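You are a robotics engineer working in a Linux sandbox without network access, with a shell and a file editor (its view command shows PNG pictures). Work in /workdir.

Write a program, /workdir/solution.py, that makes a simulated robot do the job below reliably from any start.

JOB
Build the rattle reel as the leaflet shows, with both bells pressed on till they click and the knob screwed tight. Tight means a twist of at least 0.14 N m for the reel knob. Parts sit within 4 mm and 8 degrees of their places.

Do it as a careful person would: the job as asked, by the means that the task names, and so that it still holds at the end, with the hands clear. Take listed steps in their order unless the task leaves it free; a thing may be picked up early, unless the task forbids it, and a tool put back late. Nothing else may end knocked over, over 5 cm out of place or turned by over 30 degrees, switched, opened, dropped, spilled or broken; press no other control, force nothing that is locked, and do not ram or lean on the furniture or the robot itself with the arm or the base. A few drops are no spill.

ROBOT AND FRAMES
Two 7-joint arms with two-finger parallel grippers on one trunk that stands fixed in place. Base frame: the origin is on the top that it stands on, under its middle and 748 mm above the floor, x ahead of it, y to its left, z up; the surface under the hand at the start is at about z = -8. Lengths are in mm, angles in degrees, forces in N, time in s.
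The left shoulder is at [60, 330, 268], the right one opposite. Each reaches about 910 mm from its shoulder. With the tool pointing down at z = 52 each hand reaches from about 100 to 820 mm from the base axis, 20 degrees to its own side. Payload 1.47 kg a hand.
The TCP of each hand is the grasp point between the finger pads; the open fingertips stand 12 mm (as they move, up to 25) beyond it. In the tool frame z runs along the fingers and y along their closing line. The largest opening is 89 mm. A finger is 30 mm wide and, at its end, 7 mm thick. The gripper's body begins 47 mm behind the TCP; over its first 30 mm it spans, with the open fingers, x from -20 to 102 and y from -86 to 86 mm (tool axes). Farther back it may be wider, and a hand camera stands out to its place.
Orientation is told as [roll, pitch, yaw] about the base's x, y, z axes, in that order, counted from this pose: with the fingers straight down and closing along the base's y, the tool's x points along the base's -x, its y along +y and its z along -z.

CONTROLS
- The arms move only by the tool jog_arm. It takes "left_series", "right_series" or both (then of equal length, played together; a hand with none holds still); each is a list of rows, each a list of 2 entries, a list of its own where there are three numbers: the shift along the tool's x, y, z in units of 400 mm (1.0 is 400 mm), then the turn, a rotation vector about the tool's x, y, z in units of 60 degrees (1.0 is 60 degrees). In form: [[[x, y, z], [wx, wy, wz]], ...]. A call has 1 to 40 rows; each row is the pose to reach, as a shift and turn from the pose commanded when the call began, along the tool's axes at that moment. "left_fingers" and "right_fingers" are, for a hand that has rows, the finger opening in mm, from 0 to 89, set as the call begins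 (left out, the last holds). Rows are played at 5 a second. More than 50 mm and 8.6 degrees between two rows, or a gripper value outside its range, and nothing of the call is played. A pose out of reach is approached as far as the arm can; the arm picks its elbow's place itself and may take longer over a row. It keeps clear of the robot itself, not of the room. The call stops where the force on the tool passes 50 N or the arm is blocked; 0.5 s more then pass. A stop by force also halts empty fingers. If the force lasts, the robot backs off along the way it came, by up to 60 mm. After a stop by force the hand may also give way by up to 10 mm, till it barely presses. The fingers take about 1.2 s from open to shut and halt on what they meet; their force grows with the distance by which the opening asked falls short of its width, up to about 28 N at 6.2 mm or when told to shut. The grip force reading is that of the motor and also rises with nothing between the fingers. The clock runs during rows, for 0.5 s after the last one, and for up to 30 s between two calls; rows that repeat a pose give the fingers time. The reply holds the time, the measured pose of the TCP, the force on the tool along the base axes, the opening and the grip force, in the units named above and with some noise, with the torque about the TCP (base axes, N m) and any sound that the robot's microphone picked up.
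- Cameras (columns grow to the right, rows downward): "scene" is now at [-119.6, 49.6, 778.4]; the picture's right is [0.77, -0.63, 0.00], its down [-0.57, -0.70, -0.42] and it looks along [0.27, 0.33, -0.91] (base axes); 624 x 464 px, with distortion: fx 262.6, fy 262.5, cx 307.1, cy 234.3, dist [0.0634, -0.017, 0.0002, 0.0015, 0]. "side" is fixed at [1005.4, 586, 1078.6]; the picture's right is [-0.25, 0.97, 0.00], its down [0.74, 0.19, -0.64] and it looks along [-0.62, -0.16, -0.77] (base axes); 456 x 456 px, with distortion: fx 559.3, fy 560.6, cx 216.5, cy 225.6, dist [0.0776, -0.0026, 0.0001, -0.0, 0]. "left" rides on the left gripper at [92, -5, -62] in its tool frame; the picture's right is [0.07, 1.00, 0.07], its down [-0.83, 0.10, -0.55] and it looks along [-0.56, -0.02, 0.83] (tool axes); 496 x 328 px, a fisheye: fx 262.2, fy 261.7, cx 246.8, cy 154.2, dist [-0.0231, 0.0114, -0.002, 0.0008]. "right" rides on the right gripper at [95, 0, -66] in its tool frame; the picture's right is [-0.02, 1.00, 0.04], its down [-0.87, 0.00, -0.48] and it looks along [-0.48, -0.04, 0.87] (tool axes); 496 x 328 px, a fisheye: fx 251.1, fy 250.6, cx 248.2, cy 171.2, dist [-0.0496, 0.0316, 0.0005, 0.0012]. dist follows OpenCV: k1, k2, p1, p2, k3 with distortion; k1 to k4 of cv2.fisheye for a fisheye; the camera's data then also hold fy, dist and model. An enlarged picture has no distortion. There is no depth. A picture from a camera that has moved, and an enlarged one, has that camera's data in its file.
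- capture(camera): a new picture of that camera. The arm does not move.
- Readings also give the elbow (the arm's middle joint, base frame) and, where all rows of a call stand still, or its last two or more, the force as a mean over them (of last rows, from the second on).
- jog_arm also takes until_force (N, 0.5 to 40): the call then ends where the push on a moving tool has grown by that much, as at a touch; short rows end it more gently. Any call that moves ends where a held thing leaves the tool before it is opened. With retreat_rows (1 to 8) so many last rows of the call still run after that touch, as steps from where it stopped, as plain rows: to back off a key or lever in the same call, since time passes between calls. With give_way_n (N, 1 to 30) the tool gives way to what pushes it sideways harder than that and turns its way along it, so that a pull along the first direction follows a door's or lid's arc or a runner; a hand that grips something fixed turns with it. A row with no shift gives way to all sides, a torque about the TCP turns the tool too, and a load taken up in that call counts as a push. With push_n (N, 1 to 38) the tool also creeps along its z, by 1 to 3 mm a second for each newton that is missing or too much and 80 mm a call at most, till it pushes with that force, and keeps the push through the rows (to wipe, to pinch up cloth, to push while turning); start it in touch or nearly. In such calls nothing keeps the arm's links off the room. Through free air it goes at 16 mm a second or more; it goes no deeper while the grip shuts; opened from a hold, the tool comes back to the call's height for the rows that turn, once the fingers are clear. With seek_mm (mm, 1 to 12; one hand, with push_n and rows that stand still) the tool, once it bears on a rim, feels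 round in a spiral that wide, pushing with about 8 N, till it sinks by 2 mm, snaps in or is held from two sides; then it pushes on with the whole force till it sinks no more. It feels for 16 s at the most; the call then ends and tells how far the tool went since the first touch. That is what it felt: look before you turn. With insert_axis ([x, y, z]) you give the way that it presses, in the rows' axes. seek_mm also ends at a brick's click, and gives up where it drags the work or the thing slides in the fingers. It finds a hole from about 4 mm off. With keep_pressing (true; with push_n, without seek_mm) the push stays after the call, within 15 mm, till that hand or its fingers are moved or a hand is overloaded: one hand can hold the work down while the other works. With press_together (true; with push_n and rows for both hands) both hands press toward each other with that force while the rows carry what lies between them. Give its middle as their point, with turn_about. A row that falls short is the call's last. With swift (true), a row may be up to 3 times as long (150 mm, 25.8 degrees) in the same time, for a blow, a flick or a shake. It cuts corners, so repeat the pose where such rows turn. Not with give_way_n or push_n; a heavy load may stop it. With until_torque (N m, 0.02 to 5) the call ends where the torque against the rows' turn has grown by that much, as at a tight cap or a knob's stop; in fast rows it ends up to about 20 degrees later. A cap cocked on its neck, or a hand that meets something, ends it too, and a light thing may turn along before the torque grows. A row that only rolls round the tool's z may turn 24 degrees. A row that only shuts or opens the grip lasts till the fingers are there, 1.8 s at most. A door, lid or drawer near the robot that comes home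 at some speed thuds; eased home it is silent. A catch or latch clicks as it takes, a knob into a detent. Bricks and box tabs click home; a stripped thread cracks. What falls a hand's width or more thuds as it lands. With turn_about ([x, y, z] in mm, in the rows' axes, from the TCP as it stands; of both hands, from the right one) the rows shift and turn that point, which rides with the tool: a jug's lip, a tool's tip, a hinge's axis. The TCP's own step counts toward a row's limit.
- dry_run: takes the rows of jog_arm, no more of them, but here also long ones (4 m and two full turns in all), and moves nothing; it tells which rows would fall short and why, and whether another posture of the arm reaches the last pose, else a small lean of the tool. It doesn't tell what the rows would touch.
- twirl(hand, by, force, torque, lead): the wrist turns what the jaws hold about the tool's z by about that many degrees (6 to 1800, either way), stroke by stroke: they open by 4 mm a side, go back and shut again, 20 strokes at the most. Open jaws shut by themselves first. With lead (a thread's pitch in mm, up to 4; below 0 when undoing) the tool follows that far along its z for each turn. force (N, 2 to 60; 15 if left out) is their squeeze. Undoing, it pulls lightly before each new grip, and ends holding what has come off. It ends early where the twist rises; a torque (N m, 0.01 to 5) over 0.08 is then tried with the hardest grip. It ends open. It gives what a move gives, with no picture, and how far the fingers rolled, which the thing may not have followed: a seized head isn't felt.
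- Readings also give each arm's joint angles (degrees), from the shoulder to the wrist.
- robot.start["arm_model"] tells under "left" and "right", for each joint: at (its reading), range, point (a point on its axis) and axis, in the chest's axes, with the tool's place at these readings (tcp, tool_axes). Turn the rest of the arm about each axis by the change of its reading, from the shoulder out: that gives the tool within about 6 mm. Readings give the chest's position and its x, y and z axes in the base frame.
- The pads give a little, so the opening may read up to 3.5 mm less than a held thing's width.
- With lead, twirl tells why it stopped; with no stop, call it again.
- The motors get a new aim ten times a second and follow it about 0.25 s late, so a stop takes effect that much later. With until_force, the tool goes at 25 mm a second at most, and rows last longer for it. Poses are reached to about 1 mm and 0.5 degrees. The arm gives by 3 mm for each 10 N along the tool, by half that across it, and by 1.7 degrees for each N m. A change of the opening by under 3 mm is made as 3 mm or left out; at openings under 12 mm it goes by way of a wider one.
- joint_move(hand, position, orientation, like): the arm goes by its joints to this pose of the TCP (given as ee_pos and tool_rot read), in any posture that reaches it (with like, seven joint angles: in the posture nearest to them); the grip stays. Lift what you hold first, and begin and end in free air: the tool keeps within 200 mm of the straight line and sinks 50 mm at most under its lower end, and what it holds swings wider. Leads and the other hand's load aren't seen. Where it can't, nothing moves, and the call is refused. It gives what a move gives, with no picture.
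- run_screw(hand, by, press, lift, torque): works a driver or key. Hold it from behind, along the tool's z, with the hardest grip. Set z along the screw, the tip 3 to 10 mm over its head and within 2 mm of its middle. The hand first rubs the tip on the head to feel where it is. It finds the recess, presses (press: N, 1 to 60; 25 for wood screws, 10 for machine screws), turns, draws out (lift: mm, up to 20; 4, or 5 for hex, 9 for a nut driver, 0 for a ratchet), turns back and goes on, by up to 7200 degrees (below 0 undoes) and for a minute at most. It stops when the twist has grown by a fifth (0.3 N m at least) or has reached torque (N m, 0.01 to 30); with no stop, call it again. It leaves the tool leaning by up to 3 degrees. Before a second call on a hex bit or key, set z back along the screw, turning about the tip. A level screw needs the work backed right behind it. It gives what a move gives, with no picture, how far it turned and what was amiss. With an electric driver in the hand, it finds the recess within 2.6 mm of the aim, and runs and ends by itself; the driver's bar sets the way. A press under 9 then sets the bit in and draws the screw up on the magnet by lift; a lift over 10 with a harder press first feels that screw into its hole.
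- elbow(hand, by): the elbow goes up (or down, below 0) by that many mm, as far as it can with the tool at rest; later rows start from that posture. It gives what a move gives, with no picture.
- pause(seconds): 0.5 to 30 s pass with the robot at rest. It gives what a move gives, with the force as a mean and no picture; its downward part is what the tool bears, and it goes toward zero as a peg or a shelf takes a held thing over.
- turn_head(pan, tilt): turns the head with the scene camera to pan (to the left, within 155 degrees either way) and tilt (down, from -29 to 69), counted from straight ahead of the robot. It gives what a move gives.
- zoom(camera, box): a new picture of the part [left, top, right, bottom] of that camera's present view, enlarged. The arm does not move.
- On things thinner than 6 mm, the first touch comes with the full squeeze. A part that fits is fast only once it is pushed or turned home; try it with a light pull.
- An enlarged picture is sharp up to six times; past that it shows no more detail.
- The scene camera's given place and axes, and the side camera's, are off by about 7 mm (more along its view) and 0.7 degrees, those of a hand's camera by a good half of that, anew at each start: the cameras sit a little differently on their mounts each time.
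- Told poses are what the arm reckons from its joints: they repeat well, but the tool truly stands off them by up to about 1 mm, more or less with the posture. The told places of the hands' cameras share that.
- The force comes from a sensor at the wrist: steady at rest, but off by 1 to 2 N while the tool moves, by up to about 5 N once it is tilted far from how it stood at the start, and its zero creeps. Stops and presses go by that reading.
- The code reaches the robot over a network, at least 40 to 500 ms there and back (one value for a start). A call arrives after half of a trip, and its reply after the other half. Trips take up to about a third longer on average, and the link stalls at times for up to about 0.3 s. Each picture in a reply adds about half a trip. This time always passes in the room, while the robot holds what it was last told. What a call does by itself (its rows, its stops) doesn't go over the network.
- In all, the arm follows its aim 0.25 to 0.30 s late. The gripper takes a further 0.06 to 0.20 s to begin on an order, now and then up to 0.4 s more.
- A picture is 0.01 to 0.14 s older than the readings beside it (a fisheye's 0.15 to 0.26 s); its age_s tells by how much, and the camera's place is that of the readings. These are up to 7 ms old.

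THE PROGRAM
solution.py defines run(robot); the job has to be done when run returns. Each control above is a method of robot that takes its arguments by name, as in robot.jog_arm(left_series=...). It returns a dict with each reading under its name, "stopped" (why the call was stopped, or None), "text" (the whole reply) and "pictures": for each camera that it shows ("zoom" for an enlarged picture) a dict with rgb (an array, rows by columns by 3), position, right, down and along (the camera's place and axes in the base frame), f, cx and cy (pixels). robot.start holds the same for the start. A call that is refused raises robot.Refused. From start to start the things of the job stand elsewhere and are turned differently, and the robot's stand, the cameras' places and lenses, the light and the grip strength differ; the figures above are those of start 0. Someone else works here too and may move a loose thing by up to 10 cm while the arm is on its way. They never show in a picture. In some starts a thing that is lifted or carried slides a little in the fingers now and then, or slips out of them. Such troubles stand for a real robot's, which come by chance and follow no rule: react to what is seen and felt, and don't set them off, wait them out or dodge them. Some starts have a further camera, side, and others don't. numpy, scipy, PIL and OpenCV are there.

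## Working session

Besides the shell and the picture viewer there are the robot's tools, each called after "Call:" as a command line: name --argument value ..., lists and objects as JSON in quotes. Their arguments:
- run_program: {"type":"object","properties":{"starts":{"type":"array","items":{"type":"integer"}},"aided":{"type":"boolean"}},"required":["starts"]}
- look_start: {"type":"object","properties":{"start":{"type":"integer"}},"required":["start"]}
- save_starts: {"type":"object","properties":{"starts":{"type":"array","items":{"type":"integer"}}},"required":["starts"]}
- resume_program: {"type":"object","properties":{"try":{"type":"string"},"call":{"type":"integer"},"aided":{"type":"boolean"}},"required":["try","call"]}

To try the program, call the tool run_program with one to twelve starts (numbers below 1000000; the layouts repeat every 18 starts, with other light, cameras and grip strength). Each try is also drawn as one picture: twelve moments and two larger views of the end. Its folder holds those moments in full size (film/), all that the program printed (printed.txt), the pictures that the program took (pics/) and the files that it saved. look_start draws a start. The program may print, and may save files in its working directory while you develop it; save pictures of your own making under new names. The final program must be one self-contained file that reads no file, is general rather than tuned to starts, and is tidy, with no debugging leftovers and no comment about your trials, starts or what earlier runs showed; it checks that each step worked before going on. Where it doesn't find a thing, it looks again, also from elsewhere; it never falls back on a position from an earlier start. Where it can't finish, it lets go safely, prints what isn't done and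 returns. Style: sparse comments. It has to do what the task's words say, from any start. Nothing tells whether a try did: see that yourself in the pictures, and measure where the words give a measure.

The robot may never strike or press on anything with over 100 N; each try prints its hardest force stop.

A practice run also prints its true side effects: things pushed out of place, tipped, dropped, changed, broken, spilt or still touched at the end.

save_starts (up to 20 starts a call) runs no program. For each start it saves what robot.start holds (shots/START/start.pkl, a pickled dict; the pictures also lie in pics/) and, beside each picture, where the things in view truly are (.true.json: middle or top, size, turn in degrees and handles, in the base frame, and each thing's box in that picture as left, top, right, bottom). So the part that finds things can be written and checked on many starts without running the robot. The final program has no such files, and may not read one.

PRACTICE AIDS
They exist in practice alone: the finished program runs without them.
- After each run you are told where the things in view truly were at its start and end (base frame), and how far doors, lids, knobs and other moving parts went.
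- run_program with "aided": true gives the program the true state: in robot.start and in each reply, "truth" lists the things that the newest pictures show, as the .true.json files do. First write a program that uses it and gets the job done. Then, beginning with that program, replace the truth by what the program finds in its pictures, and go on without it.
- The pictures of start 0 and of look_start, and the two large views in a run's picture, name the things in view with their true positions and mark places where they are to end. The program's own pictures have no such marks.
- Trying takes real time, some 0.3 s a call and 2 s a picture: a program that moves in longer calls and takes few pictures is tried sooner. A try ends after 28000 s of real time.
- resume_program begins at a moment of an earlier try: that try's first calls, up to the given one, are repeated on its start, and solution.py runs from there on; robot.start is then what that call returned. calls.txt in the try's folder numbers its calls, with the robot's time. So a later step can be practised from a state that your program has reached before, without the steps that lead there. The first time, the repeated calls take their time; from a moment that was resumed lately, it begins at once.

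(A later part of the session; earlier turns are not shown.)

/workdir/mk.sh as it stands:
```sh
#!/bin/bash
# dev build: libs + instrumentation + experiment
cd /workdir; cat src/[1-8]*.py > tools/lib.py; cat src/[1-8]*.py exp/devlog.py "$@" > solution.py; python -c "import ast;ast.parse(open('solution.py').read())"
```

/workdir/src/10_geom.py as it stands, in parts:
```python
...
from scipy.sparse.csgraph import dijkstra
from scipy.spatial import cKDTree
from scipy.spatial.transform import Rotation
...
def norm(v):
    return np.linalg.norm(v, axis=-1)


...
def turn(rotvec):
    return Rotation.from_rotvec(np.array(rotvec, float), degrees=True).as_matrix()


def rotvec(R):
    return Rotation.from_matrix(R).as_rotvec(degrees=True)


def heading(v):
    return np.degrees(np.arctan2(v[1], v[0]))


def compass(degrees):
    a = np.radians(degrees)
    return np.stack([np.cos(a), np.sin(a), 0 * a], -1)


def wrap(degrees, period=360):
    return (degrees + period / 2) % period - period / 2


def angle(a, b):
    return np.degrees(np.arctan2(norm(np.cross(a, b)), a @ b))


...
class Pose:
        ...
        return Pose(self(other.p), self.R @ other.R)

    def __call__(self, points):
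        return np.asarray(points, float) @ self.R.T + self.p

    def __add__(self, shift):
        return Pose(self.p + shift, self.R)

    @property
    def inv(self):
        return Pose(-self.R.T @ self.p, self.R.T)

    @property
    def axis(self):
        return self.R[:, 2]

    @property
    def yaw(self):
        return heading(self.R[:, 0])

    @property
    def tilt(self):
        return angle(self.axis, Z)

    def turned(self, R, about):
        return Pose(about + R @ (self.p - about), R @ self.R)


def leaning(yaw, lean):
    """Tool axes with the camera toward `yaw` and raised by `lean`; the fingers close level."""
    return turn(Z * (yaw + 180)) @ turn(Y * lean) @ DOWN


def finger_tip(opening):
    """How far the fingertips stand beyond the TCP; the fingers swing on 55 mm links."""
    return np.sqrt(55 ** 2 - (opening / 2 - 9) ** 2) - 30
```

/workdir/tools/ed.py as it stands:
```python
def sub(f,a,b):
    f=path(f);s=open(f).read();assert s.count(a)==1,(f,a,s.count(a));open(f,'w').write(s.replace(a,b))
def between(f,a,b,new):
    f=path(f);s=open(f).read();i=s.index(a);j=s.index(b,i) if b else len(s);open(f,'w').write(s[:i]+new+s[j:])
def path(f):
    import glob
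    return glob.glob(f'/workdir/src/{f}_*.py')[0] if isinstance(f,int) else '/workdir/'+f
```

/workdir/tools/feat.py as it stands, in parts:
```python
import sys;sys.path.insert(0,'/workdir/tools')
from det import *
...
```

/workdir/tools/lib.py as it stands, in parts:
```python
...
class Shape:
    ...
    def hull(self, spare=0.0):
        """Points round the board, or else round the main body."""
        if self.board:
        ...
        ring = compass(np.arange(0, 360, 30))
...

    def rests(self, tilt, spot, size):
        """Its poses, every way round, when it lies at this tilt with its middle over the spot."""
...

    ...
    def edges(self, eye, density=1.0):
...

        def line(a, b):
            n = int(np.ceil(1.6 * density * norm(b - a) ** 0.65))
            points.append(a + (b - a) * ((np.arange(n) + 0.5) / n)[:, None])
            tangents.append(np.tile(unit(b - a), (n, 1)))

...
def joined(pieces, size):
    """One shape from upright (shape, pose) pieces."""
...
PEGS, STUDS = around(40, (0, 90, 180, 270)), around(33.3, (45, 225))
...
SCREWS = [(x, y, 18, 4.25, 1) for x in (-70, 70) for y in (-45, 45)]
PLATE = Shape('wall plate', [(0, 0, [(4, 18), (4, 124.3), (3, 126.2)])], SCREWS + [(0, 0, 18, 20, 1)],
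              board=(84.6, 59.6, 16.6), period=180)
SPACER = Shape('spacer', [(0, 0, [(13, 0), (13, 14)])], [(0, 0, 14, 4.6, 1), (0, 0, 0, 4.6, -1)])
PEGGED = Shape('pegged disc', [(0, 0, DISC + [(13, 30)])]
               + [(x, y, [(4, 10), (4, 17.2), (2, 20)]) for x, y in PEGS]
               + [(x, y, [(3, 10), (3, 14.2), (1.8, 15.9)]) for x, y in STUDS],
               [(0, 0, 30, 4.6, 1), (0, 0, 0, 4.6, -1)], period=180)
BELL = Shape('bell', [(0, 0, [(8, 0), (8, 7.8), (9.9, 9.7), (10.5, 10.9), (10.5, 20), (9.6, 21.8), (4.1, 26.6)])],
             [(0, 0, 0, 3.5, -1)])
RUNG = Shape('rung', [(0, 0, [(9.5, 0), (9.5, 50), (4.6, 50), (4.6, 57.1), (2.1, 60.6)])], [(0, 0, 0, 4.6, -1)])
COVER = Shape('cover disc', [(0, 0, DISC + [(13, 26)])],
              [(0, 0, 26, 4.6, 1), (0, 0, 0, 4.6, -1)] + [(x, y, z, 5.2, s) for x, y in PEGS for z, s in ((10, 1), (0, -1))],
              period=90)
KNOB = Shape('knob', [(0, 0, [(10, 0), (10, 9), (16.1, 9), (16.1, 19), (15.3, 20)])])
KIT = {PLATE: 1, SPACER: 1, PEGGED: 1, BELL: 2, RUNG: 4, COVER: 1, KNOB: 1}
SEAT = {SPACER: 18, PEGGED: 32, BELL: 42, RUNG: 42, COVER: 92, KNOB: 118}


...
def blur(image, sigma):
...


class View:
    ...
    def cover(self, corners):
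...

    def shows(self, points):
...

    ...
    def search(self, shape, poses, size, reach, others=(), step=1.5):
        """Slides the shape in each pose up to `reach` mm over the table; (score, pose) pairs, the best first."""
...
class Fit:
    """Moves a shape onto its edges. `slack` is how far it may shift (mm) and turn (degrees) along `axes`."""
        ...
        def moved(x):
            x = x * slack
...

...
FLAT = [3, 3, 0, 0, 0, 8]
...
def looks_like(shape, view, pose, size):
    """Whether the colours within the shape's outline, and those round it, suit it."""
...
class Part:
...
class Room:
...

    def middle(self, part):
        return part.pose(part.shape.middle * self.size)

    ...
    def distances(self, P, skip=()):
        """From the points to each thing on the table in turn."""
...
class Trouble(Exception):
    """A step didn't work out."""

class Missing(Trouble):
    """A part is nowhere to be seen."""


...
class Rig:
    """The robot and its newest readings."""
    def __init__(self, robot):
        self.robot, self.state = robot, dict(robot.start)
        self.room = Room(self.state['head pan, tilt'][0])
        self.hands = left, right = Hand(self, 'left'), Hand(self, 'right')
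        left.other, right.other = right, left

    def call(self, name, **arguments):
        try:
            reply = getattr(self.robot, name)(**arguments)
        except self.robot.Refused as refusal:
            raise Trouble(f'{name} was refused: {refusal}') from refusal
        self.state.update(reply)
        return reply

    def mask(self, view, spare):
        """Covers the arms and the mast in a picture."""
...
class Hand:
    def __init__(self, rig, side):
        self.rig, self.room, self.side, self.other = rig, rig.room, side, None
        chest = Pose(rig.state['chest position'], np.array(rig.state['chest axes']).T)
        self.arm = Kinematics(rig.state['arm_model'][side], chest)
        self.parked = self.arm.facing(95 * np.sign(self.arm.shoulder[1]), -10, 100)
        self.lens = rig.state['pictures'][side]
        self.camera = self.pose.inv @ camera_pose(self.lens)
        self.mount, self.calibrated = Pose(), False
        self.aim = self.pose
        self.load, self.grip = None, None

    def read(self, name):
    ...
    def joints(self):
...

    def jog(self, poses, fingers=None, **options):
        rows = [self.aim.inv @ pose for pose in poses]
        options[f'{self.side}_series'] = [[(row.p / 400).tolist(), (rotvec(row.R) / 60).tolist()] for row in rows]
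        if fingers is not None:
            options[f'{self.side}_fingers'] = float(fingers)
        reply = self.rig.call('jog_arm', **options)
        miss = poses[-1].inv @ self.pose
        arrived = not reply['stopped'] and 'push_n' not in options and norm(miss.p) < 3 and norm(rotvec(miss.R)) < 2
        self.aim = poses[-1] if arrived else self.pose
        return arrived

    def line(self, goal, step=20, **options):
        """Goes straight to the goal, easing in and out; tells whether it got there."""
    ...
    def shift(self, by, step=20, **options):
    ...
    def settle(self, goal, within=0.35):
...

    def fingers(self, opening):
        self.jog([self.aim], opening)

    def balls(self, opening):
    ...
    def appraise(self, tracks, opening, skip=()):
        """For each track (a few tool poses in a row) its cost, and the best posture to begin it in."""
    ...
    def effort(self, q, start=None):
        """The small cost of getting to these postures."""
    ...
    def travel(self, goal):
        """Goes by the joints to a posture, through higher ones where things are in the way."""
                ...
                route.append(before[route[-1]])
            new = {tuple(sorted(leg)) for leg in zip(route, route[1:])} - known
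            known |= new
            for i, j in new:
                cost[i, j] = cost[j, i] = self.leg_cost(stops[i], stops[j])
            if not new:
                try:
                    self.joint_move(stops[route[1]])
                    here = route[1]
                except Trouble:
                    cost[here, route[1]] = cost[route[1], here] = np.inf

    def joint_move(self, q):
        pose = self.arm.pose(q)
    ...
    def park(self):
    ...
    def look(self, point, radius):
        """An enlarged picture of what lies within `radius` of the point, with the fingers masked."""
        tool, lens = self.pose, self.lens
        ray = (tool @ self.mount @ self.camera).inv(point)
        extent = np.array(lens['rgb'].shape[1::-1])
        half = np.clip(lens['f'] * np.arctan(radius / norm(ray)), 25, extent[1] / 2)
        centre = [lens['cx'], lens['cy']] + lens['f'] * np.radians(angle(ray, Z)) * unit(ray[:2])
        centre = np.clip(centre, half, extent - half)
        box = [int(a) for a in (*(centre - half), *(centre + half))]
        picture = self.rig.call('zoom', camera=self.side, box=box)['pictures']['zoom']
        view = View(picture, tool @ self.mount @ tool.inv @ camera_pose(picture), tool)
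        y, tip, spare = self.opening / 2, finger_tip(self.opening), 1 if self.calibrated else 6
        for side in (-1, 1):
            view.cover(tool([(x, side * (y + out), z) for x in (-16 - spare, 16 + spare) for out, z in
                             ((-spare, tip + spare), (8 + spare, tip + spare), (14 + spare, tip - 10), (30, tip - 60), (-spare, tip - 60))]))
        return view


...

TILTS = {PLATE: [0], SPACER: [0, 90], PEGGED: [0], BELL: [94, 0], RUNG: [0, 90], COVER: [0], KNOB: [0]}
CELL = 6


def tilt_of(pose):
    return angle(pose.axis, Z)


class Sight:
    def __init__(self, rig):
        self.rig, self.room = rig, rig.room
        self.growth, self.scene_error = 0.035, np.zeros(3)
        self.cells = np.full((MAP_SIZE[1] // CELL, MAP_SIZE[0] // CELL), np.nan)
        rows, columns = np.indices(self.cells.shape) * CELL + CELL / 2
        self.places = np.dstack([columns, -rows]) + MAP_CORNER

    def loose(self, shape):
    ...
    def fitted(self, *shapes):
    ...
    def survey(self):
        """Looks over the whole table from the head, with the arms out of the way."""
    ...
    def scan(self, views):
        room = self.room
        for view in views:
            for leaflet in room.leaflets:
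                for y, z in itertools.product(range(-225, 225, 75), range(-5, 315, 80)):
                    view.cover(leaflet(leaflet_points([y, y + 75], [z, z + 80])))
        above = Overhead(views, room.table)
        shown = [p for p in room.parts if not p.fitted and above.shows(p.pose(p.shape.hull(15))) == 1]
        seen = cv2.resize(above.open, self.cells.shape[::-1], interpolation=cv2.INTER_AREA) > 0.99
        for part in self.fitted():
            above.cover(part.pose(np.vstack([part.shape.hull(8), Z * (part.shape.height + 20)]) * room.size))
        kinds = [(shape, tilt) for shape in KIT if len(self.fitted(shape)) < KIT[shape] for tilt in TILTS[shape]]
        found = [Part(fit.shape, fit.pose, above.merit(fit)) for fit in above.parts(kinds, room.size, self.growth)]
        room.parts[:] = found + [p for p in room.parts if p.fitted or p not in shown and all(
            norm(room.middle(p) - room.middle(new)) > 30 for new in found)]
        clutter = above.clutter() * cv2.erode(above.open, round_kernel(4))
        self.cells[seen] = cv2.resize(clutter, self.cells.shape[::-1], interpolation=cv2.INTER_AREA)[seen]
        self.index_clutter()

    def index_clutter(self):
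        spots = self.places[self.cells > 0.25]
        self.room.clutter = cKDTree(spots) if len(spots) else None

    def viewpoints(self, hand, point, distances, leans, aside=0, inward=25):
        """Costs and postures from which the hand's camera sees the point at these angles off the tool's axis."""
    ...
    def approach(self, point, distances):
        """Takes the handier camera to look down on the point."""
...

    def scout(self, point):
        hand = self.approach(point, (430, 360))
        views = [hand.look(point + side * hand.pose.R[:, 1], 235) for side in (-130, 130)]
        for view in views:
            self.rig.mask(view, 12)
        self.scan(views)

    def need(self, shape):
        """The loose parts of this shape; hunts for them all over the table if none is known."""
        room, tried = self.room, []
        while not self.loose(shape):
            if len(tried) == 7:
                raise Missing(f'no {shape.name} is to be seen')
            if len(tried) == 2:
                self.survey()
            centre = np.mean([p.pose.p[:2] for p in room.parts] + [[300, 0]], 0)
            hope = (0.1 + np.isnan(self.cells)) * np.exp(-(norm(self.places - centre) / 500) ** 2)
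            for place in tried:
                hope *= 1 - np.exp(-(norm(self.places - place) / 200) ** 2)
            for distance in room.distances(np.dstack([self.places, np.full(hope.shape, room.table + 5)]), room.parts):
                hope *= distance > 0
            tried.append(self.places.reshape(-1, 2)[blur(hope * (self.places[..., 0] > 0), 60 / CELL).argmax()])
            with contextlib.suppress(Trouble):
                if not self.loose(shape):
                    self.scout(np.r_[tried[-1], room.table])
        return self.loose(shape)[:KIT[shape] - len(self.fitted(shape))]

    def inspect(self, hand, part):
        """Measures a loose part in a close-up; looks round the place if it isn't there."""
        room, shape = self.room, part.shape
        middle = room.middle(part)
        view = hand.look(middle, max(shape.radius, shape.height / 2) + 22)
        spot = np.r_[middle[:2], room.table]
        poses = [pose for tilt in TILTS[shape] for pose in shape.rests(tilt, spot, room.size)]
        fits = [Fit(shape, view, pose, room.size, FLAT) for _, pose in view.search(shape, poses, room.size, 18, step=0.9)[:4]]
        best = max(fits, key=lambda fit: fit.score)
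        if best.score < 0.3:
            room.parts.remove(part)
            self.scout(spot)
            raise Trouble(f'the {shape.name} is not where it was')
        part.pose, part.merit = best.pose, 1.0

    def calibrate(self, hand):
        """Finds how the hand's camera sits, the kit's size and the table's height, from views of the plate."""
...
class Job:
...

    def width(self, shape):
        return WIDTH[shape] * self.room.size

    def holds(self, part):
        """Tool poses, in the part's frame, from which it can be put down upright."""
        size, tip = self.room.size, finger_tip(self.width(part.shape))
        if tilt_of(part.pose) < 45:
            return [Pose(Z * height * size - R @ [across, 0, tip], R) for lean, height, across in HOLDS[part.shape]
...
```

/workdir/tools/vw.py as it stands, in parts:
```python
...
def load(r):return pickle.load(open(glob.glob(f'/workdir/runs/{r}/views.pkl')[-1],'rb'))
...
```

```bash
cd /workdir && python - <<'EOF'
import sys;sys.path.insert(0,'tools')
from ed import *
sub(60,'''class Missing(Trouble):
    """A part is nowhere to be seen."""
''','''class Slipped(Trouble):
    """The fingers don't hold the part."""
''')
sub(60,'''        self.robot, self.state = robot, dict(robot.start)
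''','''        self.robot, self.state, self.clicks = robot, dict(robot.start), 0
''')
sub(60,'''        self.state.update(reply)
''','''        self.state.update(reply)
        self.clicks += any(sound in str(reply.get('heard')) for sound in ('snap', 'click'))
''')
sub(60,'''        self.aim = self.pose
        self.load, self.grip = None, None
''','''        self.aim, self.shut = self.pose, False
        self.load, self.grip = None, None
''')
between(60,'    def jog(','    def line(','''    @property
    def push(self):
        return self.read('wrist_force')[2]

    def jog(self, poses, fingers=None, **options):
        """Plays the poses; tells whether it got to the last."""
        rows = [self.aim.inv @ pose for pose in poses]
        options[f'{self.side}_series'] = [[(row.p / 400).tolist(), (rotvec(row.R) / 60).tolist()] for row in rows]
        if fingers is not None:
            options[f'{self.side}_fingers'], self.shut = float(fingers), fingers == 0
        reply = self.rig.call('jog_arm', **options)
        miss = poses[-1].inv @ self.pose
        arrived = not reply['stopped'] and max(norm(miss.p), norm(rotvec(miss.R))) < 3 + norm(self.read('wrist_force'))
        self.aim = poses[-1] if arrived and 'push_n' not in options else self.pose
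        self.check_load()
        return arrived

    def check_load(self):
        if self.load and abs(self.opening + 0.8 - self.room.width(self.load.shape)) > 3:
            part, self.load = self.load, None
            part.pose, part.merit = Pose(self.room.spot(self.pose.p)), 0.9
            raise Slipped(f'the {part.shape.name} is not in the fingers')

''')
sub(60,'''    def fingers(self, opening):
        self.jog([self.aim], opening)
''','''    def bear(self, force, spot):
        """The shift that brings the tool nearer to pushing down with this force, right over the spot."""
        return 0.8 * (spot - self.pose.p) * [1, 1, 0] - Z * np.clip((force - self.push) / 3, -3, 2)

    def fingers(self, opening):
        self.jog([self.aim], opening)
''')
sub(60,'''                    here = route[1]
                except Trouble:
                    cost[here, route[1]] = cost[route[1], here] = np.inf
''','''                    here = route[1]
                except Trouble:
                    cost[here, route[1]] = cost[route[1], here] = np.inf
                self.check_load()
''')
sub(60,'''        return view
''','''        view.cover(tool(list(itertools.product((-30, 30), (-58, 58), (-45, -58)))))
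        return view
''')
sub(45,'''    def middle(self''','''    def width(self, shape):
        return WIDTH[shape] * self.size

    def spot(self, point):
        return np.r_[point[:2], self.table]

    def middle(self''')
sub(20,'''COVER: 92, KNOB: 118}
''','''COVER: 92, KNOB: 119}
WIDTH = {SPACER: 26, PEGGED: 26, BELL: 21, RUNG: 19, COVER: 26, KNOB: 32}
WAIST = {SPACER: 7, PEGGED: 22, BELL: 13.5, RUNG: 22, COVER: 20, KNOB: 14}
''')
between(70,'TILTS =','class Sight','''TILTS = {PLATE: [0], SPACER: [0, 90], PEGGED: [0], BELL: [94, 0], RUNG: [0, 90], COVER: [0], KNOB: [0]}
CELL = 6

# For calibrating: points of the plate, and views of it (distance, the tool's lean, angles off the tool's axis).
MARKS = np.array([screw[:3] for screw in SCREWS] + [(0, 0, 120)], float)
PLATE_VIEWS = [(370, 20, 0, 25), (300, 0, 32, 15), (300, 10, -32, 15), (250, 0, 0, 25), (300, 45, 0, 40), (300, -15, 0, 15)]


''')
sub(70,'''np.zeros(3)
''','''np.zeros(3)
        self.scouted, self.mirages = [], []
''')
between(70,'        shown = [p for p','        seen = ','''        shown = [p for p in room.parts if not p.fitted and above.shows(p.pose(p.shape.hull(15))) == 1]
''')
between(70,'        found = [Part(','        clutter = above','''        found = above.parts(kinds, room.size, self.growth)
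        for new in found:
            new.merit -= 0.15 * sum(self.same(new, mirage, 25) for mirage in self.mirages)
        found = [next((p for p in room.parts if p.merit == 1 and self.same(p, new, 10)), new) for new in found if new.merit > 0.4]
        room.parts[:] = found + [p for p in room.parts if p.fitted or p not in shown and all(
            norm(room.middle(p) - room.middle(new)) > 30 for new in found)]
''')
sub(70,'''    def index_clutter(self''','''    def same(self, a, b, within):
        return a.shape is b.shape and norm(self.room.middle(a) - self.room.middle(b)) < within

    def index_clutter(self''')
between(70,'    def scout(',None,'''    def scout(self, point):
        """Looks over the table round the point from a hand."""
        self.scouted.append(point)
        with contextlib.suppress(Trouble):
            hand = self.approach(self.room.spot(point), (430, 360))
            views = [hand.look(self.room.spot(point) + side * hand.pose.R[:, 1], 235) for side in (-130, 130)]
            for view in views:
                self.rig.mask(view, 12)
            self.scan(views)

    def unexplored(self, point, radius):
        """Whether some of the free table round the point has been in no picture yet."""
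        spots = self.places[np.isnan(self.cells) & (norm(self.places - point[:2]) < radius)]
        return self.free(spots, 25).sum() > 30 and all(norm(point - old) > 120 for old in self.scouted)

    def free(self, spots, spare):
        """Which of these places the robot and the leaflets leave free."""
        P = np.insert(spots, 2, self.room.table + 5, -1)
        feet = [norm(spots - hand.arm.shoulder[:2]) - 85 for hand in self.rig.hands]
        return np.min([spots[..., 0] + 30, *feet, *self.room.distances(P, self.room.parts)], 0) > spare

    def need(self, shape):
        """The loose parts of this shape; hunts for them all over the table if none is known."""
        tried = []
        while not self.loose(shape):
            if len(tried) == 7:
                raise Trouble(f'no {shape.name} is to be seen')
            centre = np.mean([p.pose.p[:2] for p in self.room.parts] + [[300, 0]], 0)
            hope = (0.1 + np.isnan(self.cells)) * np.exp(-(norm(self.places - centre) / 500) ** 2) * self.free(self.places, 0)
            for place in tried:
                hope *= 1 - np.exp(-(norm(self.places - place) / 200) ** 2)
            tried.append(self.places.reshape(-1, 2)[blur(hope, 60 / CELL).argmax()])
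            self.scout(self.room.spot(tried[-1]))
            if len(tried) == 3 and not self.loose(shape):
                self.survey()
        return self.loose(shape)[:KIT[shape] - len(self.fitted(shape))]

    def dismiss(self, part):
        self.room.parts.remove(part)
        self.mirages.append(part)
        self.scout(part.pose.p)
        raise Trouble(f'the {part.shape.name} is not where it seemed to be')

    def confirm(self, part):
        try:
            hand = self.approach(self.room.middle(part), (230, 320))
        except Trouble:
            self.dismiss(part)
        else:
            self.inspect(hand, part)

    def inspect(self, hand, part):
        """Measures a loose part in a close-up; looks round the place if it isn't there."""
        room, shape = self.room, part.shape
        middle = room.middle(part)
        view = hand.look(middle, max(shape.radius, shape.height / 2) + 26)
        poses = [pose for tilt in TILTS[shape] for pose in shape.rests(tilt, room.spot(middle), room.size)]
        fits = [Fit(shape, view, pose, room.size, FLAT) for _, pose in view.search(shape, poses, room.size, 22, step=0.9)[:4]]
        best = max(fits, key=lambda fit: fit.score)
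        if best.score < 0.33 or not looks_like(shape, view, best.pose, room.size):
            self.dismiss(part)
        part.pose, part.merit = best.pose, 1.0
        room.parts[:] = [p for p in room.parts if p is part or p.fitted or norm(room.middle(p) - room.middle(part)) > 18]

    def find_plate(self, view, guess, reach, yaws=(0,)):
        room = self.room
        sizes = room.size + self.growth * np.array([-1.3, -0.2, 0.9]) if self.growth else [room.size]
        poses = [guess @ Pose(R=turn(Z * yaw)) for yaw in yaws]
        tries = [(*view.search(PLATE, poses, size, reach, self.on_plate(guess), 2 + reach / 100)[0], size) for size in sizes]
        _, pose, size = max(tries, key=lambda t: t[0])
        for span in (6, 1.5):
            fit = Fit(PLATE, view, pose, size, [5, 5, 8, 1, 1, 3], span, others=self.on_plate(pose))
            pose = fit.pose
        return fit

    def level(self, pose):
        return Pose(self.room.spot(pose.p), turn(Z * pose.yaw))

    def secure_plate(self):
        """Finds the plate from a hand, at first and whenever it has been moved."""
        plate = (self.fitted(PLATE) or self.need(PLATE))[0]
        hand = self.approach(plate.pose(30 * Z), (430, 360))
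        view = hand.look(plate.pose(30 * Z), 220)
        fit = self.find_plate(view, plate.pose, 32, range(-6, 7, 3))
        if fit.score < 0.4:
            fit = self.find_plate(view, plate.pose, 120, range(-60, 61, 4))
        if fit.score < 0.4 and len(self.fitted()) < 2:
            self.dismiss(plate)
        if fit.score < 0.4:
            self.lose_plate()
        if hand.calibrated:
            self.move_plate(self.level(fit.pose))
        else:
            self.calibrate(hand, self.level(fit.pose))

    def calibrate(self, hand, guess):
        """Finds how the hand's camera sits, the kit's size and the table's height, from views of the plate."""
        room, eye, sightings = self.room, hand.camera.p, []
        for distance, lean, aside, inward in PLATE_VIEWS:
            cost, q = self.viewpoints(hand, guess(30 * Z), (distance, distance + 50), (lean, lean / 2 + 10), aside, inward)
            for tool, _ in sightings[-2:]:
                cost += [2 * np.exp(-(angle(hand.arm.pose(a).R[:, 1], tool.R[:, 1]) / 60) ** 2) for a in q]
            if cost.min() < np.inf:
                hand.travel(q[cost.argmin()])
                view = hand.look(guess(30 * Z), 125)
                fit = self.find_plate(view, guess, 24)
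                if fit.score > 0.35:
                    sightings.append((view.tool, (view.tool.inv(fit.pose(MARKS * fit.size)) - eye) / fit.size))
        if len(sightings) < 4:
            self.lose_plate()
        spread = np.array([4, 4, 5, 0.5, 0.5, 0.5, 9, 9, 0.7 + 240 * self.growth, 0.1, 0.1, 3, self.growth])

        def unpack(x):
            x = x * spread
            return Pose(eye + x[:3], turn(x[3:6])), guess @ Pose(x[6:9], turn(x[9:12])), room.size + x[12]

        def misses(x):
            camera, plate, size = unpack(x)
            return np.r_[np.ravel([(tool @ camera)(rays * size) - plate(MARKS * size) for tool, rays in sightings]) / 0.6, x]

        solution = least_squares(misses, np.zeros(13), loss='soft_l1', f_scale=2)
        if np.percentile(abs(solution.fun), 96) > 4:
            self.lose_plate()
        camera, plate, size = unpack(solution.x)
        if self.growth:
            self.correct(plate.p - self.plate.pose.p)
            room.table, room.size, self.growth = plate.p[2], size, 0.0
        hand.mount, hand.calibrated = camera @ Pose(-eye), True
        self.move_plate(plate)

    def correct(self, error):
        """Shifts what the head has seen by the error that it made on the plate."""
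        error = error if norm(error[:2]) < 32 else error * Z
        self.scene_error, self.places = error, self.places + error[:2]
        self.room.leaflets = [leaflet + error for leaflet in self.room.leaflets]
        for part in self.room.parts:
            part.pose += error
        self.index_clutter()

    def on_plate(self, pose):
        """What has been fitted, as it would stand with the plate in this pose."""
        return [(p.shape, pose @ self.plate.pose.inv @ p.pose) for p in self.fitted() if p.shape is not PLATE]

    def move_plate(self, pose):
        plate, change = self.plate, pose @ self.plate.pose.inv
        plate.fitted, plate.merit = True, 1.0
        for part in self.fitted():
            part.pose = change @ part.pose

    def lose_plate(self):
        self.plate.merit = 0.9
        raise Trouble('the plate is not where it was')

    def watch_reel(self, hand):
        """Measures the plate and the turn of the reel on it."""
        room, plate = self.room, self.plate
        view = hand.look(plate.pose(45 * Z), 105)
        if hand.load:
            view.cover((view.tool @ hand.grip)(hand.load.shape.hull(3) * room.size))
        _, pose = view.search(PLATE, [self.level(plate.pose)], room.size, 9, self.on_plate(plate.pose))[0]
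        fit = Fit(PLATE, view, pose, room.size, [3, 3, 0.7, 0.2, 0.2, 3], 4, others=self.on_plate(pose))
        if fit.score < 0.35:
            self.lose_plate()
        self.move_plate(fit.pose)
        if turning := self.fitted(PEGGED, BELL, RUNG, COVER):
            disc = self.fitted(PEGGED)[0].pose
            reel = joined([(p.shape, disc.inv @ p.pose) for p in turning], room.size)
            seat = plate.pose @ Pose(Z * SEAT[PEGGED] * room.size, turn(Z * (disc.yaw - plate.pose.yaw)))
            poses = [seat @ Pose(R=turn(Z * yaw)) for yaw in range(-44, 45, 4)]
            tries = [seat] + [pose for _, pose in view.search(reel, poses, room.size, 0)[:2]]
            fits = [Fit(reel, view, pose, room.size, [0.5, 0.5, 0.3, 0.5, 0.5, 3], others=[(PLATE, plate.pose)]) for pose in tries]
            best = max(fits, key=lambda f: f.score + 0.02 * (f is fits[0]))
            for part in turning:
                part.pose = best.pose @ disc.inv @ part.pose
        return view

    def watch_load(self, hand):
        """Measures how the part sits in the fingers."""
        room, shape = self.room, hand.load.shape
        view = hand.look((hand.pose @ hand.grip)(shape.middle), max(shape.radius, shape.height / 2) + 12)
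        return view, Fit(shape, view, view.tool @ hand.grip, room.size, [3, 0.5, 3, 0.7, 6, 2], 3, axes=view.tool.R)

    def is_seated(self, hand, part):
        view = self.watch_reel(hand)
        others = [(p.shape, p.pose) for p in self.fitted() if p is not part]
        fit = Fit(part.shape, view, part.pose, self.room.size, [0.4, 0.4, 4, 1, 1, 1], 3, others=others)
        return fit.score > 0.1 and fit.pose.p[2] - part.pose.p[2] < 4


''')
EOF
cat > src/80_job.py <<'EOF'
# ---------------------------------------------------------------- planning a move

FINGER_HALF = 15.3

# Holds on an upright part: the tool's lean, the height on the part's axis of the fingertips' edge, and the
# axis's place along that edge. A leaning tool lets the axle pass the palm.
HOLDS = {SPACER: [(38, 3.6, -12), (0, 2, 0)], PEGGED: [(38, 16, -11), (0, 15, 0)], BELL: [(0, 9, 0)],
         RUNG: [(0, 28, 0)], COVER: [(0, 12, 0)], KNOB: [(0, 7, 0)]}

# The height at which a part first meets what it goes onto, and how far back and up the hand stays to see that.
ENTRY = {SPACER: 126.3, PEGGED: 126.3, BELL: 48, RUNG: 52, COVER: 126.3, KNOB: 126.3}
STAND_OFF = {SPACER: (50, 25), PEGGED: (110, 30), BELL: (0, 15), RUNG: (0, 15), COVER: (70, 90), KNOB: (10, 40)}


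class Plan:
    """Which hand takes which part, and how. With `places` the part is to be laid at one of them, else fitted."""

    def __init__(self, cost=np.inf, hand=None, part=None, hold=None, posture=None):
        self.cost, self.hand, self.part, self.hold, self.posture, self.places = cost, hand, part, hold, posture, None


def cheapest(plans):
    return min(plans, key=lambda plan: plan.cost, default=Plan())


class Planner:
    def __init__(self, sight):
        self.sight, self.room = sight, sight.room

    def tip(self, shape):
        return finger_tip(self.room.width(shape))

    def raised(self, tool, shape):
        """The tool, lifted if need be so that the fingertips clear the table or the disc."""
        floor = self.room.table + 0.7 + 10 * (shape in (PEGGED, COVER))
        return tool + Z * max(0, floor - min(tool([x, 0, self.tip(shape)])[2] for x in (-FINGER_HALF, FINGER_HALF)))

    def fit_holds(self, part):
        """Tool poses in the frame of an upright part."""
        return [Pose(Z * height * self.room.size - R @ [across, 0, self.tip(part.shape)], R)
                for lean, height, across in HOLDS[part.shape] for R in (leaning(yaw, lean) for yaw in range(0, 360, 15))]

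    def stand_holds(self, part):
        """Holds on a lying part that lean one way, so that the part stands once they lean the other way."""
        holds, point = [], part.pose(Z * self.room.size * WAIST[part.shape])
        for lean in part.pose.tilt * np.array([0.6, 0.53, 0.68, -0.32, -0.38, -0.45]):
            across = np.sign(lean) * min(10, (point[2] - self.room.table - 1) / abs(np.sin(np.radians(lean))) - FINGER_HALF)
            R = leaning(heading(part.pose.axis) + 180 * (lean > 0), lean)
            holds.append(part.pose.inv @ Pose(point - R @ [across, 0, self.tip(part.shape)], R))
        return holds

    def shunt_holds(self, part):
        """Holds that will do for shifting the part as it lies."""
        point = part.pose(Z * self.room.size * WAIST[part.shape])
        yaws = range(0, 360, 20) if part.pose.tilt < 45 else heading(part.pose.axis) + np.array([0, 180])
        return [part.pose.inv @ self.raised(Pose(point - R[:, 2] * (self.tip(part.shape) - 8), R), part.shape)
                for R in (leaning(yaw, lean) for lean in (0, 28, -25) for yaw in yaws)]

    def seats(self, shape):
        """The free places for a part of this shape, each in every way round that fits."""
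        size, sight = self.room.size, self.sight
        base = sight.plate.pose
        if shape in (BELL, RUNG, COVER):
            base = sight.fitted(PEGGED)[0].pose @ Pose(-Z * SEAT[PEGGED] * size)
        places = [base @ Pose(np.array([x, y, SEAT[shape]]) * size) for x, y in {BELL: STUDS, RUNG: PEGS}.get(shape, [(0, 0)])]
        if shape is COVER:
            places = [sight.plate.pose @ Pose(Z * SEAT[COVER] * size)]
        return [Pose(place.p, turn(Z * (base.yaw + yaw))) for place in places for yaw in range(0, 360, shape.period or 15)
                if all(norm(place.p - part.pose.p) > 10 for part in sight.fitted(shape))]

    def bare_spots(self, part, count):
        """Roomy places near the part and the middle, between things that are known to stand on the table."""
        room, sight = self.room, self.sight
        bare = cv2.distanceTransform(np.uint8(sight.cells < 0.25), cv2.DIST_L2, 3) * CELL
        spots = np.insert(sight.places, 2, room.table + 5, -1)[::3, ::3].reshape(-1, 3)
        gap = np.min([bare[::3, ::3].ravel(), *room.distances(spots, [part])], 0) - max(part.shape.radius, 30)
        worth = np.minimum(gap, 70) - norm(spots - part.pose.p) / 12 - norm(spots - [330, 0, 0]) / 6
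        corners = [hand.arm.shoulder for hand in sight.rig.hands] + sight.stands
        corners += [leaflet([x, 0, 0]) for leaflet in room.leaflets[:1] for x in (-150, 150)]
        worth[(gap < 10) | (Delaunay(np.array(corners)[:, :2]).find_simplex(spots[:, :2]) < 0)], chosen = -np.inf, []
        while len(chosen) < count and worth.max() > -np.inf:
            chosen.append(room.spot(spots[worth.argmax()]))
            worth[norm(spots - chosen[-1]) < 90] = -np.inf
        return [room.spot(room.middle(part))] + chosen

    def pick_track(self, part, hold):
        tool = part.pose @ hold
        return [tool + 75 * Z, tool + 35 * Z, tool]

    def lay_track(self, shape, place, hold):
        tool = self.raised(place @ hold, shape)
        return [tool + 75 * Z, tool + 35 * Z, tool]

    def fit_track(self, shape, seat, hold):
        """Where the tool looks from, where it stands over the seat, and where it lets go."""
        tool, top = seat @ hold, self.sight.plate.pose(Z * PLATE.height * self.room.size)
        over = tool + Z * (top[2] - seat.p[2])
        back, up = STAND_OFF[shape]
        if shape in (SPACER, PEGGED) and hold.axis[2] < -0.95:
            tool += Z * max(0, top[2] - tool.p[2] - 44)
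        return [over + (up * Z - back * compass(tool.yaw)), over + 10 * Z, tool]

    def rate_places(self, hand, part, places, holds, track):
        """Costs and first postures, by hold and place."""
        tracks = [track(part.shape, place, hold) for hold in holds for place in places]
        keys = np.array([np.r_[t[0].p, t[-1].p, 50 * t[0].R.ravel()] for t in tracks]).round()
        _, first, again = np.unique(keys + 0.0, axis=0, return_index=True, return_inverse=True)
        cost, q = hand.appraise([tracks[i] for i in first], self.room.width(part.shape) + 8, skip=[part])
        fall = [t[-1].p[2] - (place @ hold).p[2] for t, (hold, place) in zip(tracks, itertools.product(holds, places))]
        again = again.reshape(len(holds), -1)
        return cost[again] + 0.2 * np.reshape(fall, again.shape), q[again]

    def plan(self, part, holds, places, track, extra=0):
        plans = []
        for hand in self.sight.rig.hands:
            cost, q = hand.appraise([self.pick_track(part, hold) for hold in holds], self.room.width(part.shape) + 14)
            usable = np.flatnonzero(cost < np.inf)
            if len(usable):
                then, ends = self.rate_places(hand, part, places, [holds[i] for i in usable], track)
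                cost[usable] += hand.effort(q[usable]) + (then + extra + hand.effort(ends, q[usable, None])).min(1)
                best = cost.argmin()
                plans.append(Plan(cost[best], hand, part, holds[best], q[best]))
        return cheapest(plans)

    def plan_fit(self, part):
        return self.plan(part, self.fit_holds(part), self.seats(part.shape), self.fit_track)

    def plan_stand(self, part):
        spot = self.room.spot(self.room.middle(part))
        return self.plan(part, self.stand_holds(part), every_way(Pose(spot)), self.lay_track)

    def plan_move(self, part, holds, tilt):
        """Lays the part at this tilt where the next move comes easy."""
        lies, places, outlook = part.pose, [], []
        for spot in self.bare_spots(part, 4):
            for part.pose in part.shape.rests(tilt, spot, self.room.size)[::3] if tilt else [Pose(spot)]:
                ways = [part.pose] if tilt else every_way(part.pose)
                places += ways
                outlook += [(self.plan_stand(part).cost + 6) if tilt else self.plan_fit(part).cost] * len(ways)
        part.pose = lies
        plan = self.plan(part, holds, places, self.lay_track, np.add(outlook, 2))
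        plan.places = dict(zip(places, outlook))
        return plan


def every_way(pose):
    return [pose @ Pose(R=turn(Z * yaw)) for yaw in range(0, 360, 20)]


# ---------------------------------------------------------------- the job

EASY = 11
PITCH, TIGHT = 1.25, 0.22


class Job:
    def __init__(self, robot):
        self.rig = Rig(robot)
        self.room, self.sight = self.rig.room, Sight(self.rig)
        self.planner = Planner(self.sight)
        self.clear = {hand: 400 for hand in self.rig.hands}

    def rise(self, hand):
        """Goes straight up to where the hand last was clear of things."""
        if hand in self.clear:
            hand.shift(Z * max(0, self.clear.pop(hand) - hand.aim.p[2]), 30)

    def pick(self, plan):
        hand, part = plan.hand, plan.part
        planned = part.pose @ plan.hold
        hand.travel(plan.posture)
        hand.fingers(self.room.width(part.shape) + 14)
        self.sight.inspect(hand, part)
        if part.pose.tilt < 45:
            turns = [part.pose @ Pose(R=turn(Z * yaw)) for yaw in range(0, 360, part.shape.period or 1)]
            part.pose = min(turns, key=lambda pose: abs(wrap((pose @ plan.hold).yaw - planned.yaw)))
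        high, _, tool = self.planner.pick_track(part, plan.hold)
        if norm(rotvec(tool.R @ planned.R.T)) > 12 or hand.appraise([[tool]], hand.opening)[0][0] == np.inf:
            raise Trouble(f'the {part.shape.name} lies otherwise than it seemed')
        self.clear[hand] = high.p[2]
        hand.line(tool + Z * (part.pose(part.shape.hull())[:, 2].max() - tool([0, 0, 25])[2] + 20))
        if not hand.line(tool + 3 * Z, 5, until_force=5):
            raise Trouble(f'the fingers met something at the {part.shape.name}')
        hand.settle(tool, 0.5)
        hand.fingers(0)
        hand.load, hand.grip = part, hand.pose.inv @ part.pose
        hand.grip += -Y * hand.grip(Z * WAIST[part.shape])[1]
        hand.check_load()
        self.sight.watch_load(hand)
        self.rise(hand)

    def carry(self, hand, places, track, extra=0):
        """Takes the load toward the handiest place; returns which."""
        (cost,), (q,) = self.planner.rate_places(hand, hand.load, places, [hand.grip.inv], track)
        best = (cost + hand.effort(q) + np.minimum(extra, 50)).argmin()
        if cost[best] == np.inf:
            raise Trouble(f'the {hand.load.shape.name} cannot be brought there')
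        hand.travel(q[best])
        self.clear[hand] = hand.pose.p[2]
        return best

    def release(self, hand, part, place):
        hand.load, part.pose = None, place
        hand.fingers(self.room.width(part.shape) + 8)

    def lay(self, hand, places):
        part = hand.load
        place = list(places)[self.carry(hand, list(places), self.planner.lay_track, list(places.values()))]
        self.sight.watch_load(hand)
        tool = self.planner.lay_track(part.shape, place, hand.grip.inv)[-1]
        hand.line(tool + 9 * Z)
        hand.line(tool + -1.5 * Z, 1.5, until_force=4)
        self.release(hand, part, place)
        self.rise(hand)

    def fit(self, hand):
        part, shape, sight, planner = hand.load, hand.load.shape, self.sight, self.planner
        which, clicks = self.carry(hand, planner.seats(shape), planner.fit_track), self.rig.clicks
        for _ in range(3):
            sight.watch_load(hand)
            sight.watch_reel(hand)
            seat = planner.seats(shape)[which]
            look, over, tool = planner.fit_track(shape, seat, hand.grip.inv)
            entry = seat @ hand.grip.inv + Z * ((ENTRY[shape] - SEAT[shape]) * self.room.size + 3)
            hand.line(over)
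            hand.line(entry + 6 * Z)
            if hand.line(entry, 3, until_force=5):
                hand.settle(entry)
            if self.start_thread(hand) if shape is KNOB else self.slide(hand, tool):
                break
            hand.shift(Z * (over.p[2] - hand.aim.p[2]))
            hand.line(look)
        else:
            raise Trouble(f'the {shape.name} does not go on')
        if shape is COVER:
            seat = self.true_up(hand, seat)
        done = shape is not KNOB or self.screw(hand)
        self.release(hand, part, seat)
        if shape is BELL:
            done = self.press(hand, seat, clicks)
        hand.shift(Z * (over.p[2] - hand.aim.p[2]))
        hand.line(look)
        part.fitted = True
        if not (sight.is_seated(hand, part) and done):
            print('NOT SEATED', shape.name, done)

    def slide(self, hand, tool):
        """Lowers the load to its seat, feeling for the hole where it catches; tells whether it got there."""
        def left():
            return hand.pose.p[2] - tool.p[2]

        for depth, step, short in ((8, 2, -1), (200, 6, 14), (16, 2, -1)):
            by = min(depth, left() - short)
            if by > 1.5 and left() > 2.5 and not hand.shift(-Z * by, step, until_force=6) and left() > 3:
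                stuck = left()
                hand.jog([hand.aim] * 2, push_n=8, seek_mm=3, insert_axis=(-Z @ hand.aim.R).tolist())
                if left() > stuck - 2:
                    break
        return left() < 3.5

    def press(self, hand, seat, clicks):
        """Presses on a bell with the shut fingertips till it clicks."""
        top = seat(Z * (BELL.height * self.room.size + finger_tip(0)))
        hand.shift(Z * (top[2] + 9 - hand.aim.p[2]))
        hand.fingers(0)
        spot = hand.pose.p
        hand.shift(-11 * Z, 2, until_force=4)
        while self.rig.clicks == clicks and hand.push < 42 and hand.pose.p[2] > top[2] - 8:
            if not hand.shift(hand.bear(45, spot)):
                break
        for _ in range(int(hand.push / 6)):
            hand.shift(hand.bear(0, spot))
        return self.rig.clicks > clicks

    def true_up(self, hand, seat):
        """Turns the reel by its cover so that the rungs stand square to the plate."""
        sight = self.sight
        R = turn(Z * wrap(sight.plate.pose.yaw - seat.yaw, 90))
        hand.line(hand.aim.turned(R, (hand.aim @ hand.grip).p))
        for part in sight.fitted(PEGGED, BELL, RUNG):
            part.pose = part.pose.turned(R, seat.p)
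        return seat.turned(R, seat.p)

    def roll(self, hand, degrees, step, shift=0, **options):
        """Turns the tool clockwise about the knob's axis."""
        axis, rows = (hand.aim @ hand.grip).p, int(abs(degrees) / step) + 1
        return hand.jog([hand.aim.turned(turn(-Z * degrees * k / rows), axis) + shift * min(1, k / min(rows, 3))
                         - Z * PITCH * max(0, degrees) * k / rows / 360 for k in [*range(1, rows + 1), rows]], **options)

    def stroke(self, hand, push):
        """Turns the knob as far as the wrist goes, bearing on it so that the plate stays; tells whether it ran free."""
        spot = hand.pose.p
        while (spare := hand.arm.high[6] - 15 - hand.joints[6]) > 20:
            if not self.roll(hand, min(spare, 75), 9, hand.bear(push, spot) * Z, until_torque=0.12):
                return False
        return True

    def start_thread(self, hand):
        """Sets the knob on the axle and turns it; a light pull tells whether the thread has caught."""
        if hand.shift(-9 * Z, 1.5, until_force=4) and hand.push < 2:
            return False
        self.stroke(hand, 5)
        return True

    def screw(self, hand):
        hand.load, idle = None, 0.0
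        for _ in range(14):
            hand.shift(hand.bear(0, hand.pose.p))
            hand.fingers(self.room.width(KNOB) + 10)
            idle = hand.read('torque')[2]
            while (spare := hand.joints[6] - hand.arm.low[6] - 20) > 20:
                self.roll(hand, -min(spare, 170), 22)
            hand.fingers(0)
            for _ in range(2):
                hand.shift(hand.bear(8, hand.pose.p))
            if not self.stroke(hand, 8):
                for _ in range(12):
                    if hand.read('torque')[2] - idle > TIGHT:
                        return True
                    self.roll(hand, 3, 2, hand.bear(9, hand.pose.p))
        return False

    def choose(self, shape):
        """The next move for a part of this shape, or None if it had to look first."""
        sight, planner = self.sight, self.planner
        parts = sight.need(shape)
        upright = [p for p in parts if p.pose.tilt < 45]
        plan = cheapest(planner.plan_fit(p) for p in upright if p.merit == 1 or p.merit > 0.62 and shape is not BELL)
        if plan.cost > EASY:
            for part in parts:
                if part.merit < 1:
                    return sight.confirm(part)
            plan = cheapest([plan] + [planner.plan_move(p, planner.stand_holds(p), 0) for p in parts if p not in upright])
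        if plan.cost > EASY * (1 + bool(plan.places)):
            plan = cheapest([plan] + [planner.plan_move(p, planner.shunt_holds(p), round(p.pose.tilt)) for p in parts])
        if plan.cost == np.inf:
            raise Trouble(f'no hand gets at the {shape.name}')
        return plan

    def advance(self, shape):
        """One look or one move toward fitting the next part of this shape."""
        sight = self.sight
        if not sight.fitted(PLATE) or sight.plate.merit < 1:
            sight.secure_plate()
        elif sight.unexplored(sight.plate.pose.p, 200):
            sight.scout(sight.plate.pose.p)
        elif plan := self.choose(shape):
            if sight.unexplored(plan.part.pose.p, 180 if plan.places else 110):
                sight.scout(plan.part.pose.p)
            elif not plan.hand.calibrated:
                sight.calibrate(plan.hand, sight.level(sight.plate.pose))
            else:
                self.pick(plan)
                self.lay(plan.hand, plan.places) if plan.places else self.fit(plan.hand)

    def free_hands(self):
        """Gets both hands clear of things and puts down what they hold."""
        for hand in self.rig.hands:
            if hand.shut and not hand.load:
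                hand.fingers(min(89, hand.opening + 10))
            self.rise(hand)
            if part := hand.load:
                spots = self.planner.bare_spots(part, 4)
                self.lay(hand, {place: i for i, spot in enumerate(spots) for place in every_way(Pose(spot))} | {part.pose: 9})

    def missing(self):
        return [shape for shape in SEAT if len(self.sight.fitted(shape)) < KIT[shape]]

    def build(self):
        setbacks = 0
        self.free_hands()
        self.sight.survey()
        for _ in range(90):
            if not self.missing() or setbacks > 12:
                break
            try:
                self.free_hands()
                self.advance(self.missing()[0])
            except Trouble as trouble:
                print(f'Setback: {trouble}')
                setbacks += 1
        self.free_hands()
        for hand in self.rig.hands:
            hand.park()


EOF
python - <<'EOF'
import sys;sys.path.insert(0,'/workdir/tools')
from ed import *
sub(10,'import cKDTree','import Delaunay, cKDTree')
sub(70,'self.scouted, self.mirages = [], []','self.scouted, self.mirages, self.stands = [], [], []')
sub(70,'''        part.pose, part.merit = best.pose, 1.0
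''','''        part.pose, part.merit = best.pose, 1.0
        self.stands.append(part.pose.p)
''')
sub(70,'''        hand.mount, hand.calibrated = camera''','''        self.stands.append(plate.p)
        hand.mount, hand.calibrated = camera''')
EOF
sed -i 's/tilt_of(\([a-z]*\.pose\))/\1.tilt/g' tools/*.py exp/*.py
./mk.sh; OMP_NUM_THREADS=1 OPENBLAS_NUM_THREADS=1 python tools/feat.py | grep -v 'miss \[\] \[\]' | sed 's/array//g'
```

```text
1 1 miss [('cover disc', ([222., 203.,   3.]))] []
4 0 miss [('bell', ([ 141., -197.,    9.]))] []
8 1 miss [('wall plate', ([259., -40.,  13.]))] []
12 3 miss [('wall plate', ([226., -36.,   7.]))] []
15 2 miss [('cover disc', ([386., 248.,   5.]))] []
bell 99 [54, 54, 61, 62, 62, 63, 64, 64, 65, 66, 66, 66] 90 false 0.2:52/94 1.1:66/94 1.3:61/94 3.1:53/94 3.2:60/94 6.3:54/94 8.0:55/0 8.1:55/94 9.2:59/94 12.2:56/94 12.3:60/94 12.3:56/94 15.0:56/0 15.2:61/94 16.0:63/94
spacer 44 [56, 67, 71, 72, 73, 73, 73, 74, 74, 75, 77, 78] 87 false 
rung 164 [56, 61, 62, 62, 62, 63, 63, 64, 64, 66, 66, 66] 86 false 17.2:61/90
knob 43 [67, 67, 69, 69, 70, 70, 71, 71, 72, 72, 73, 74] 86 false 9.2:54/0
```

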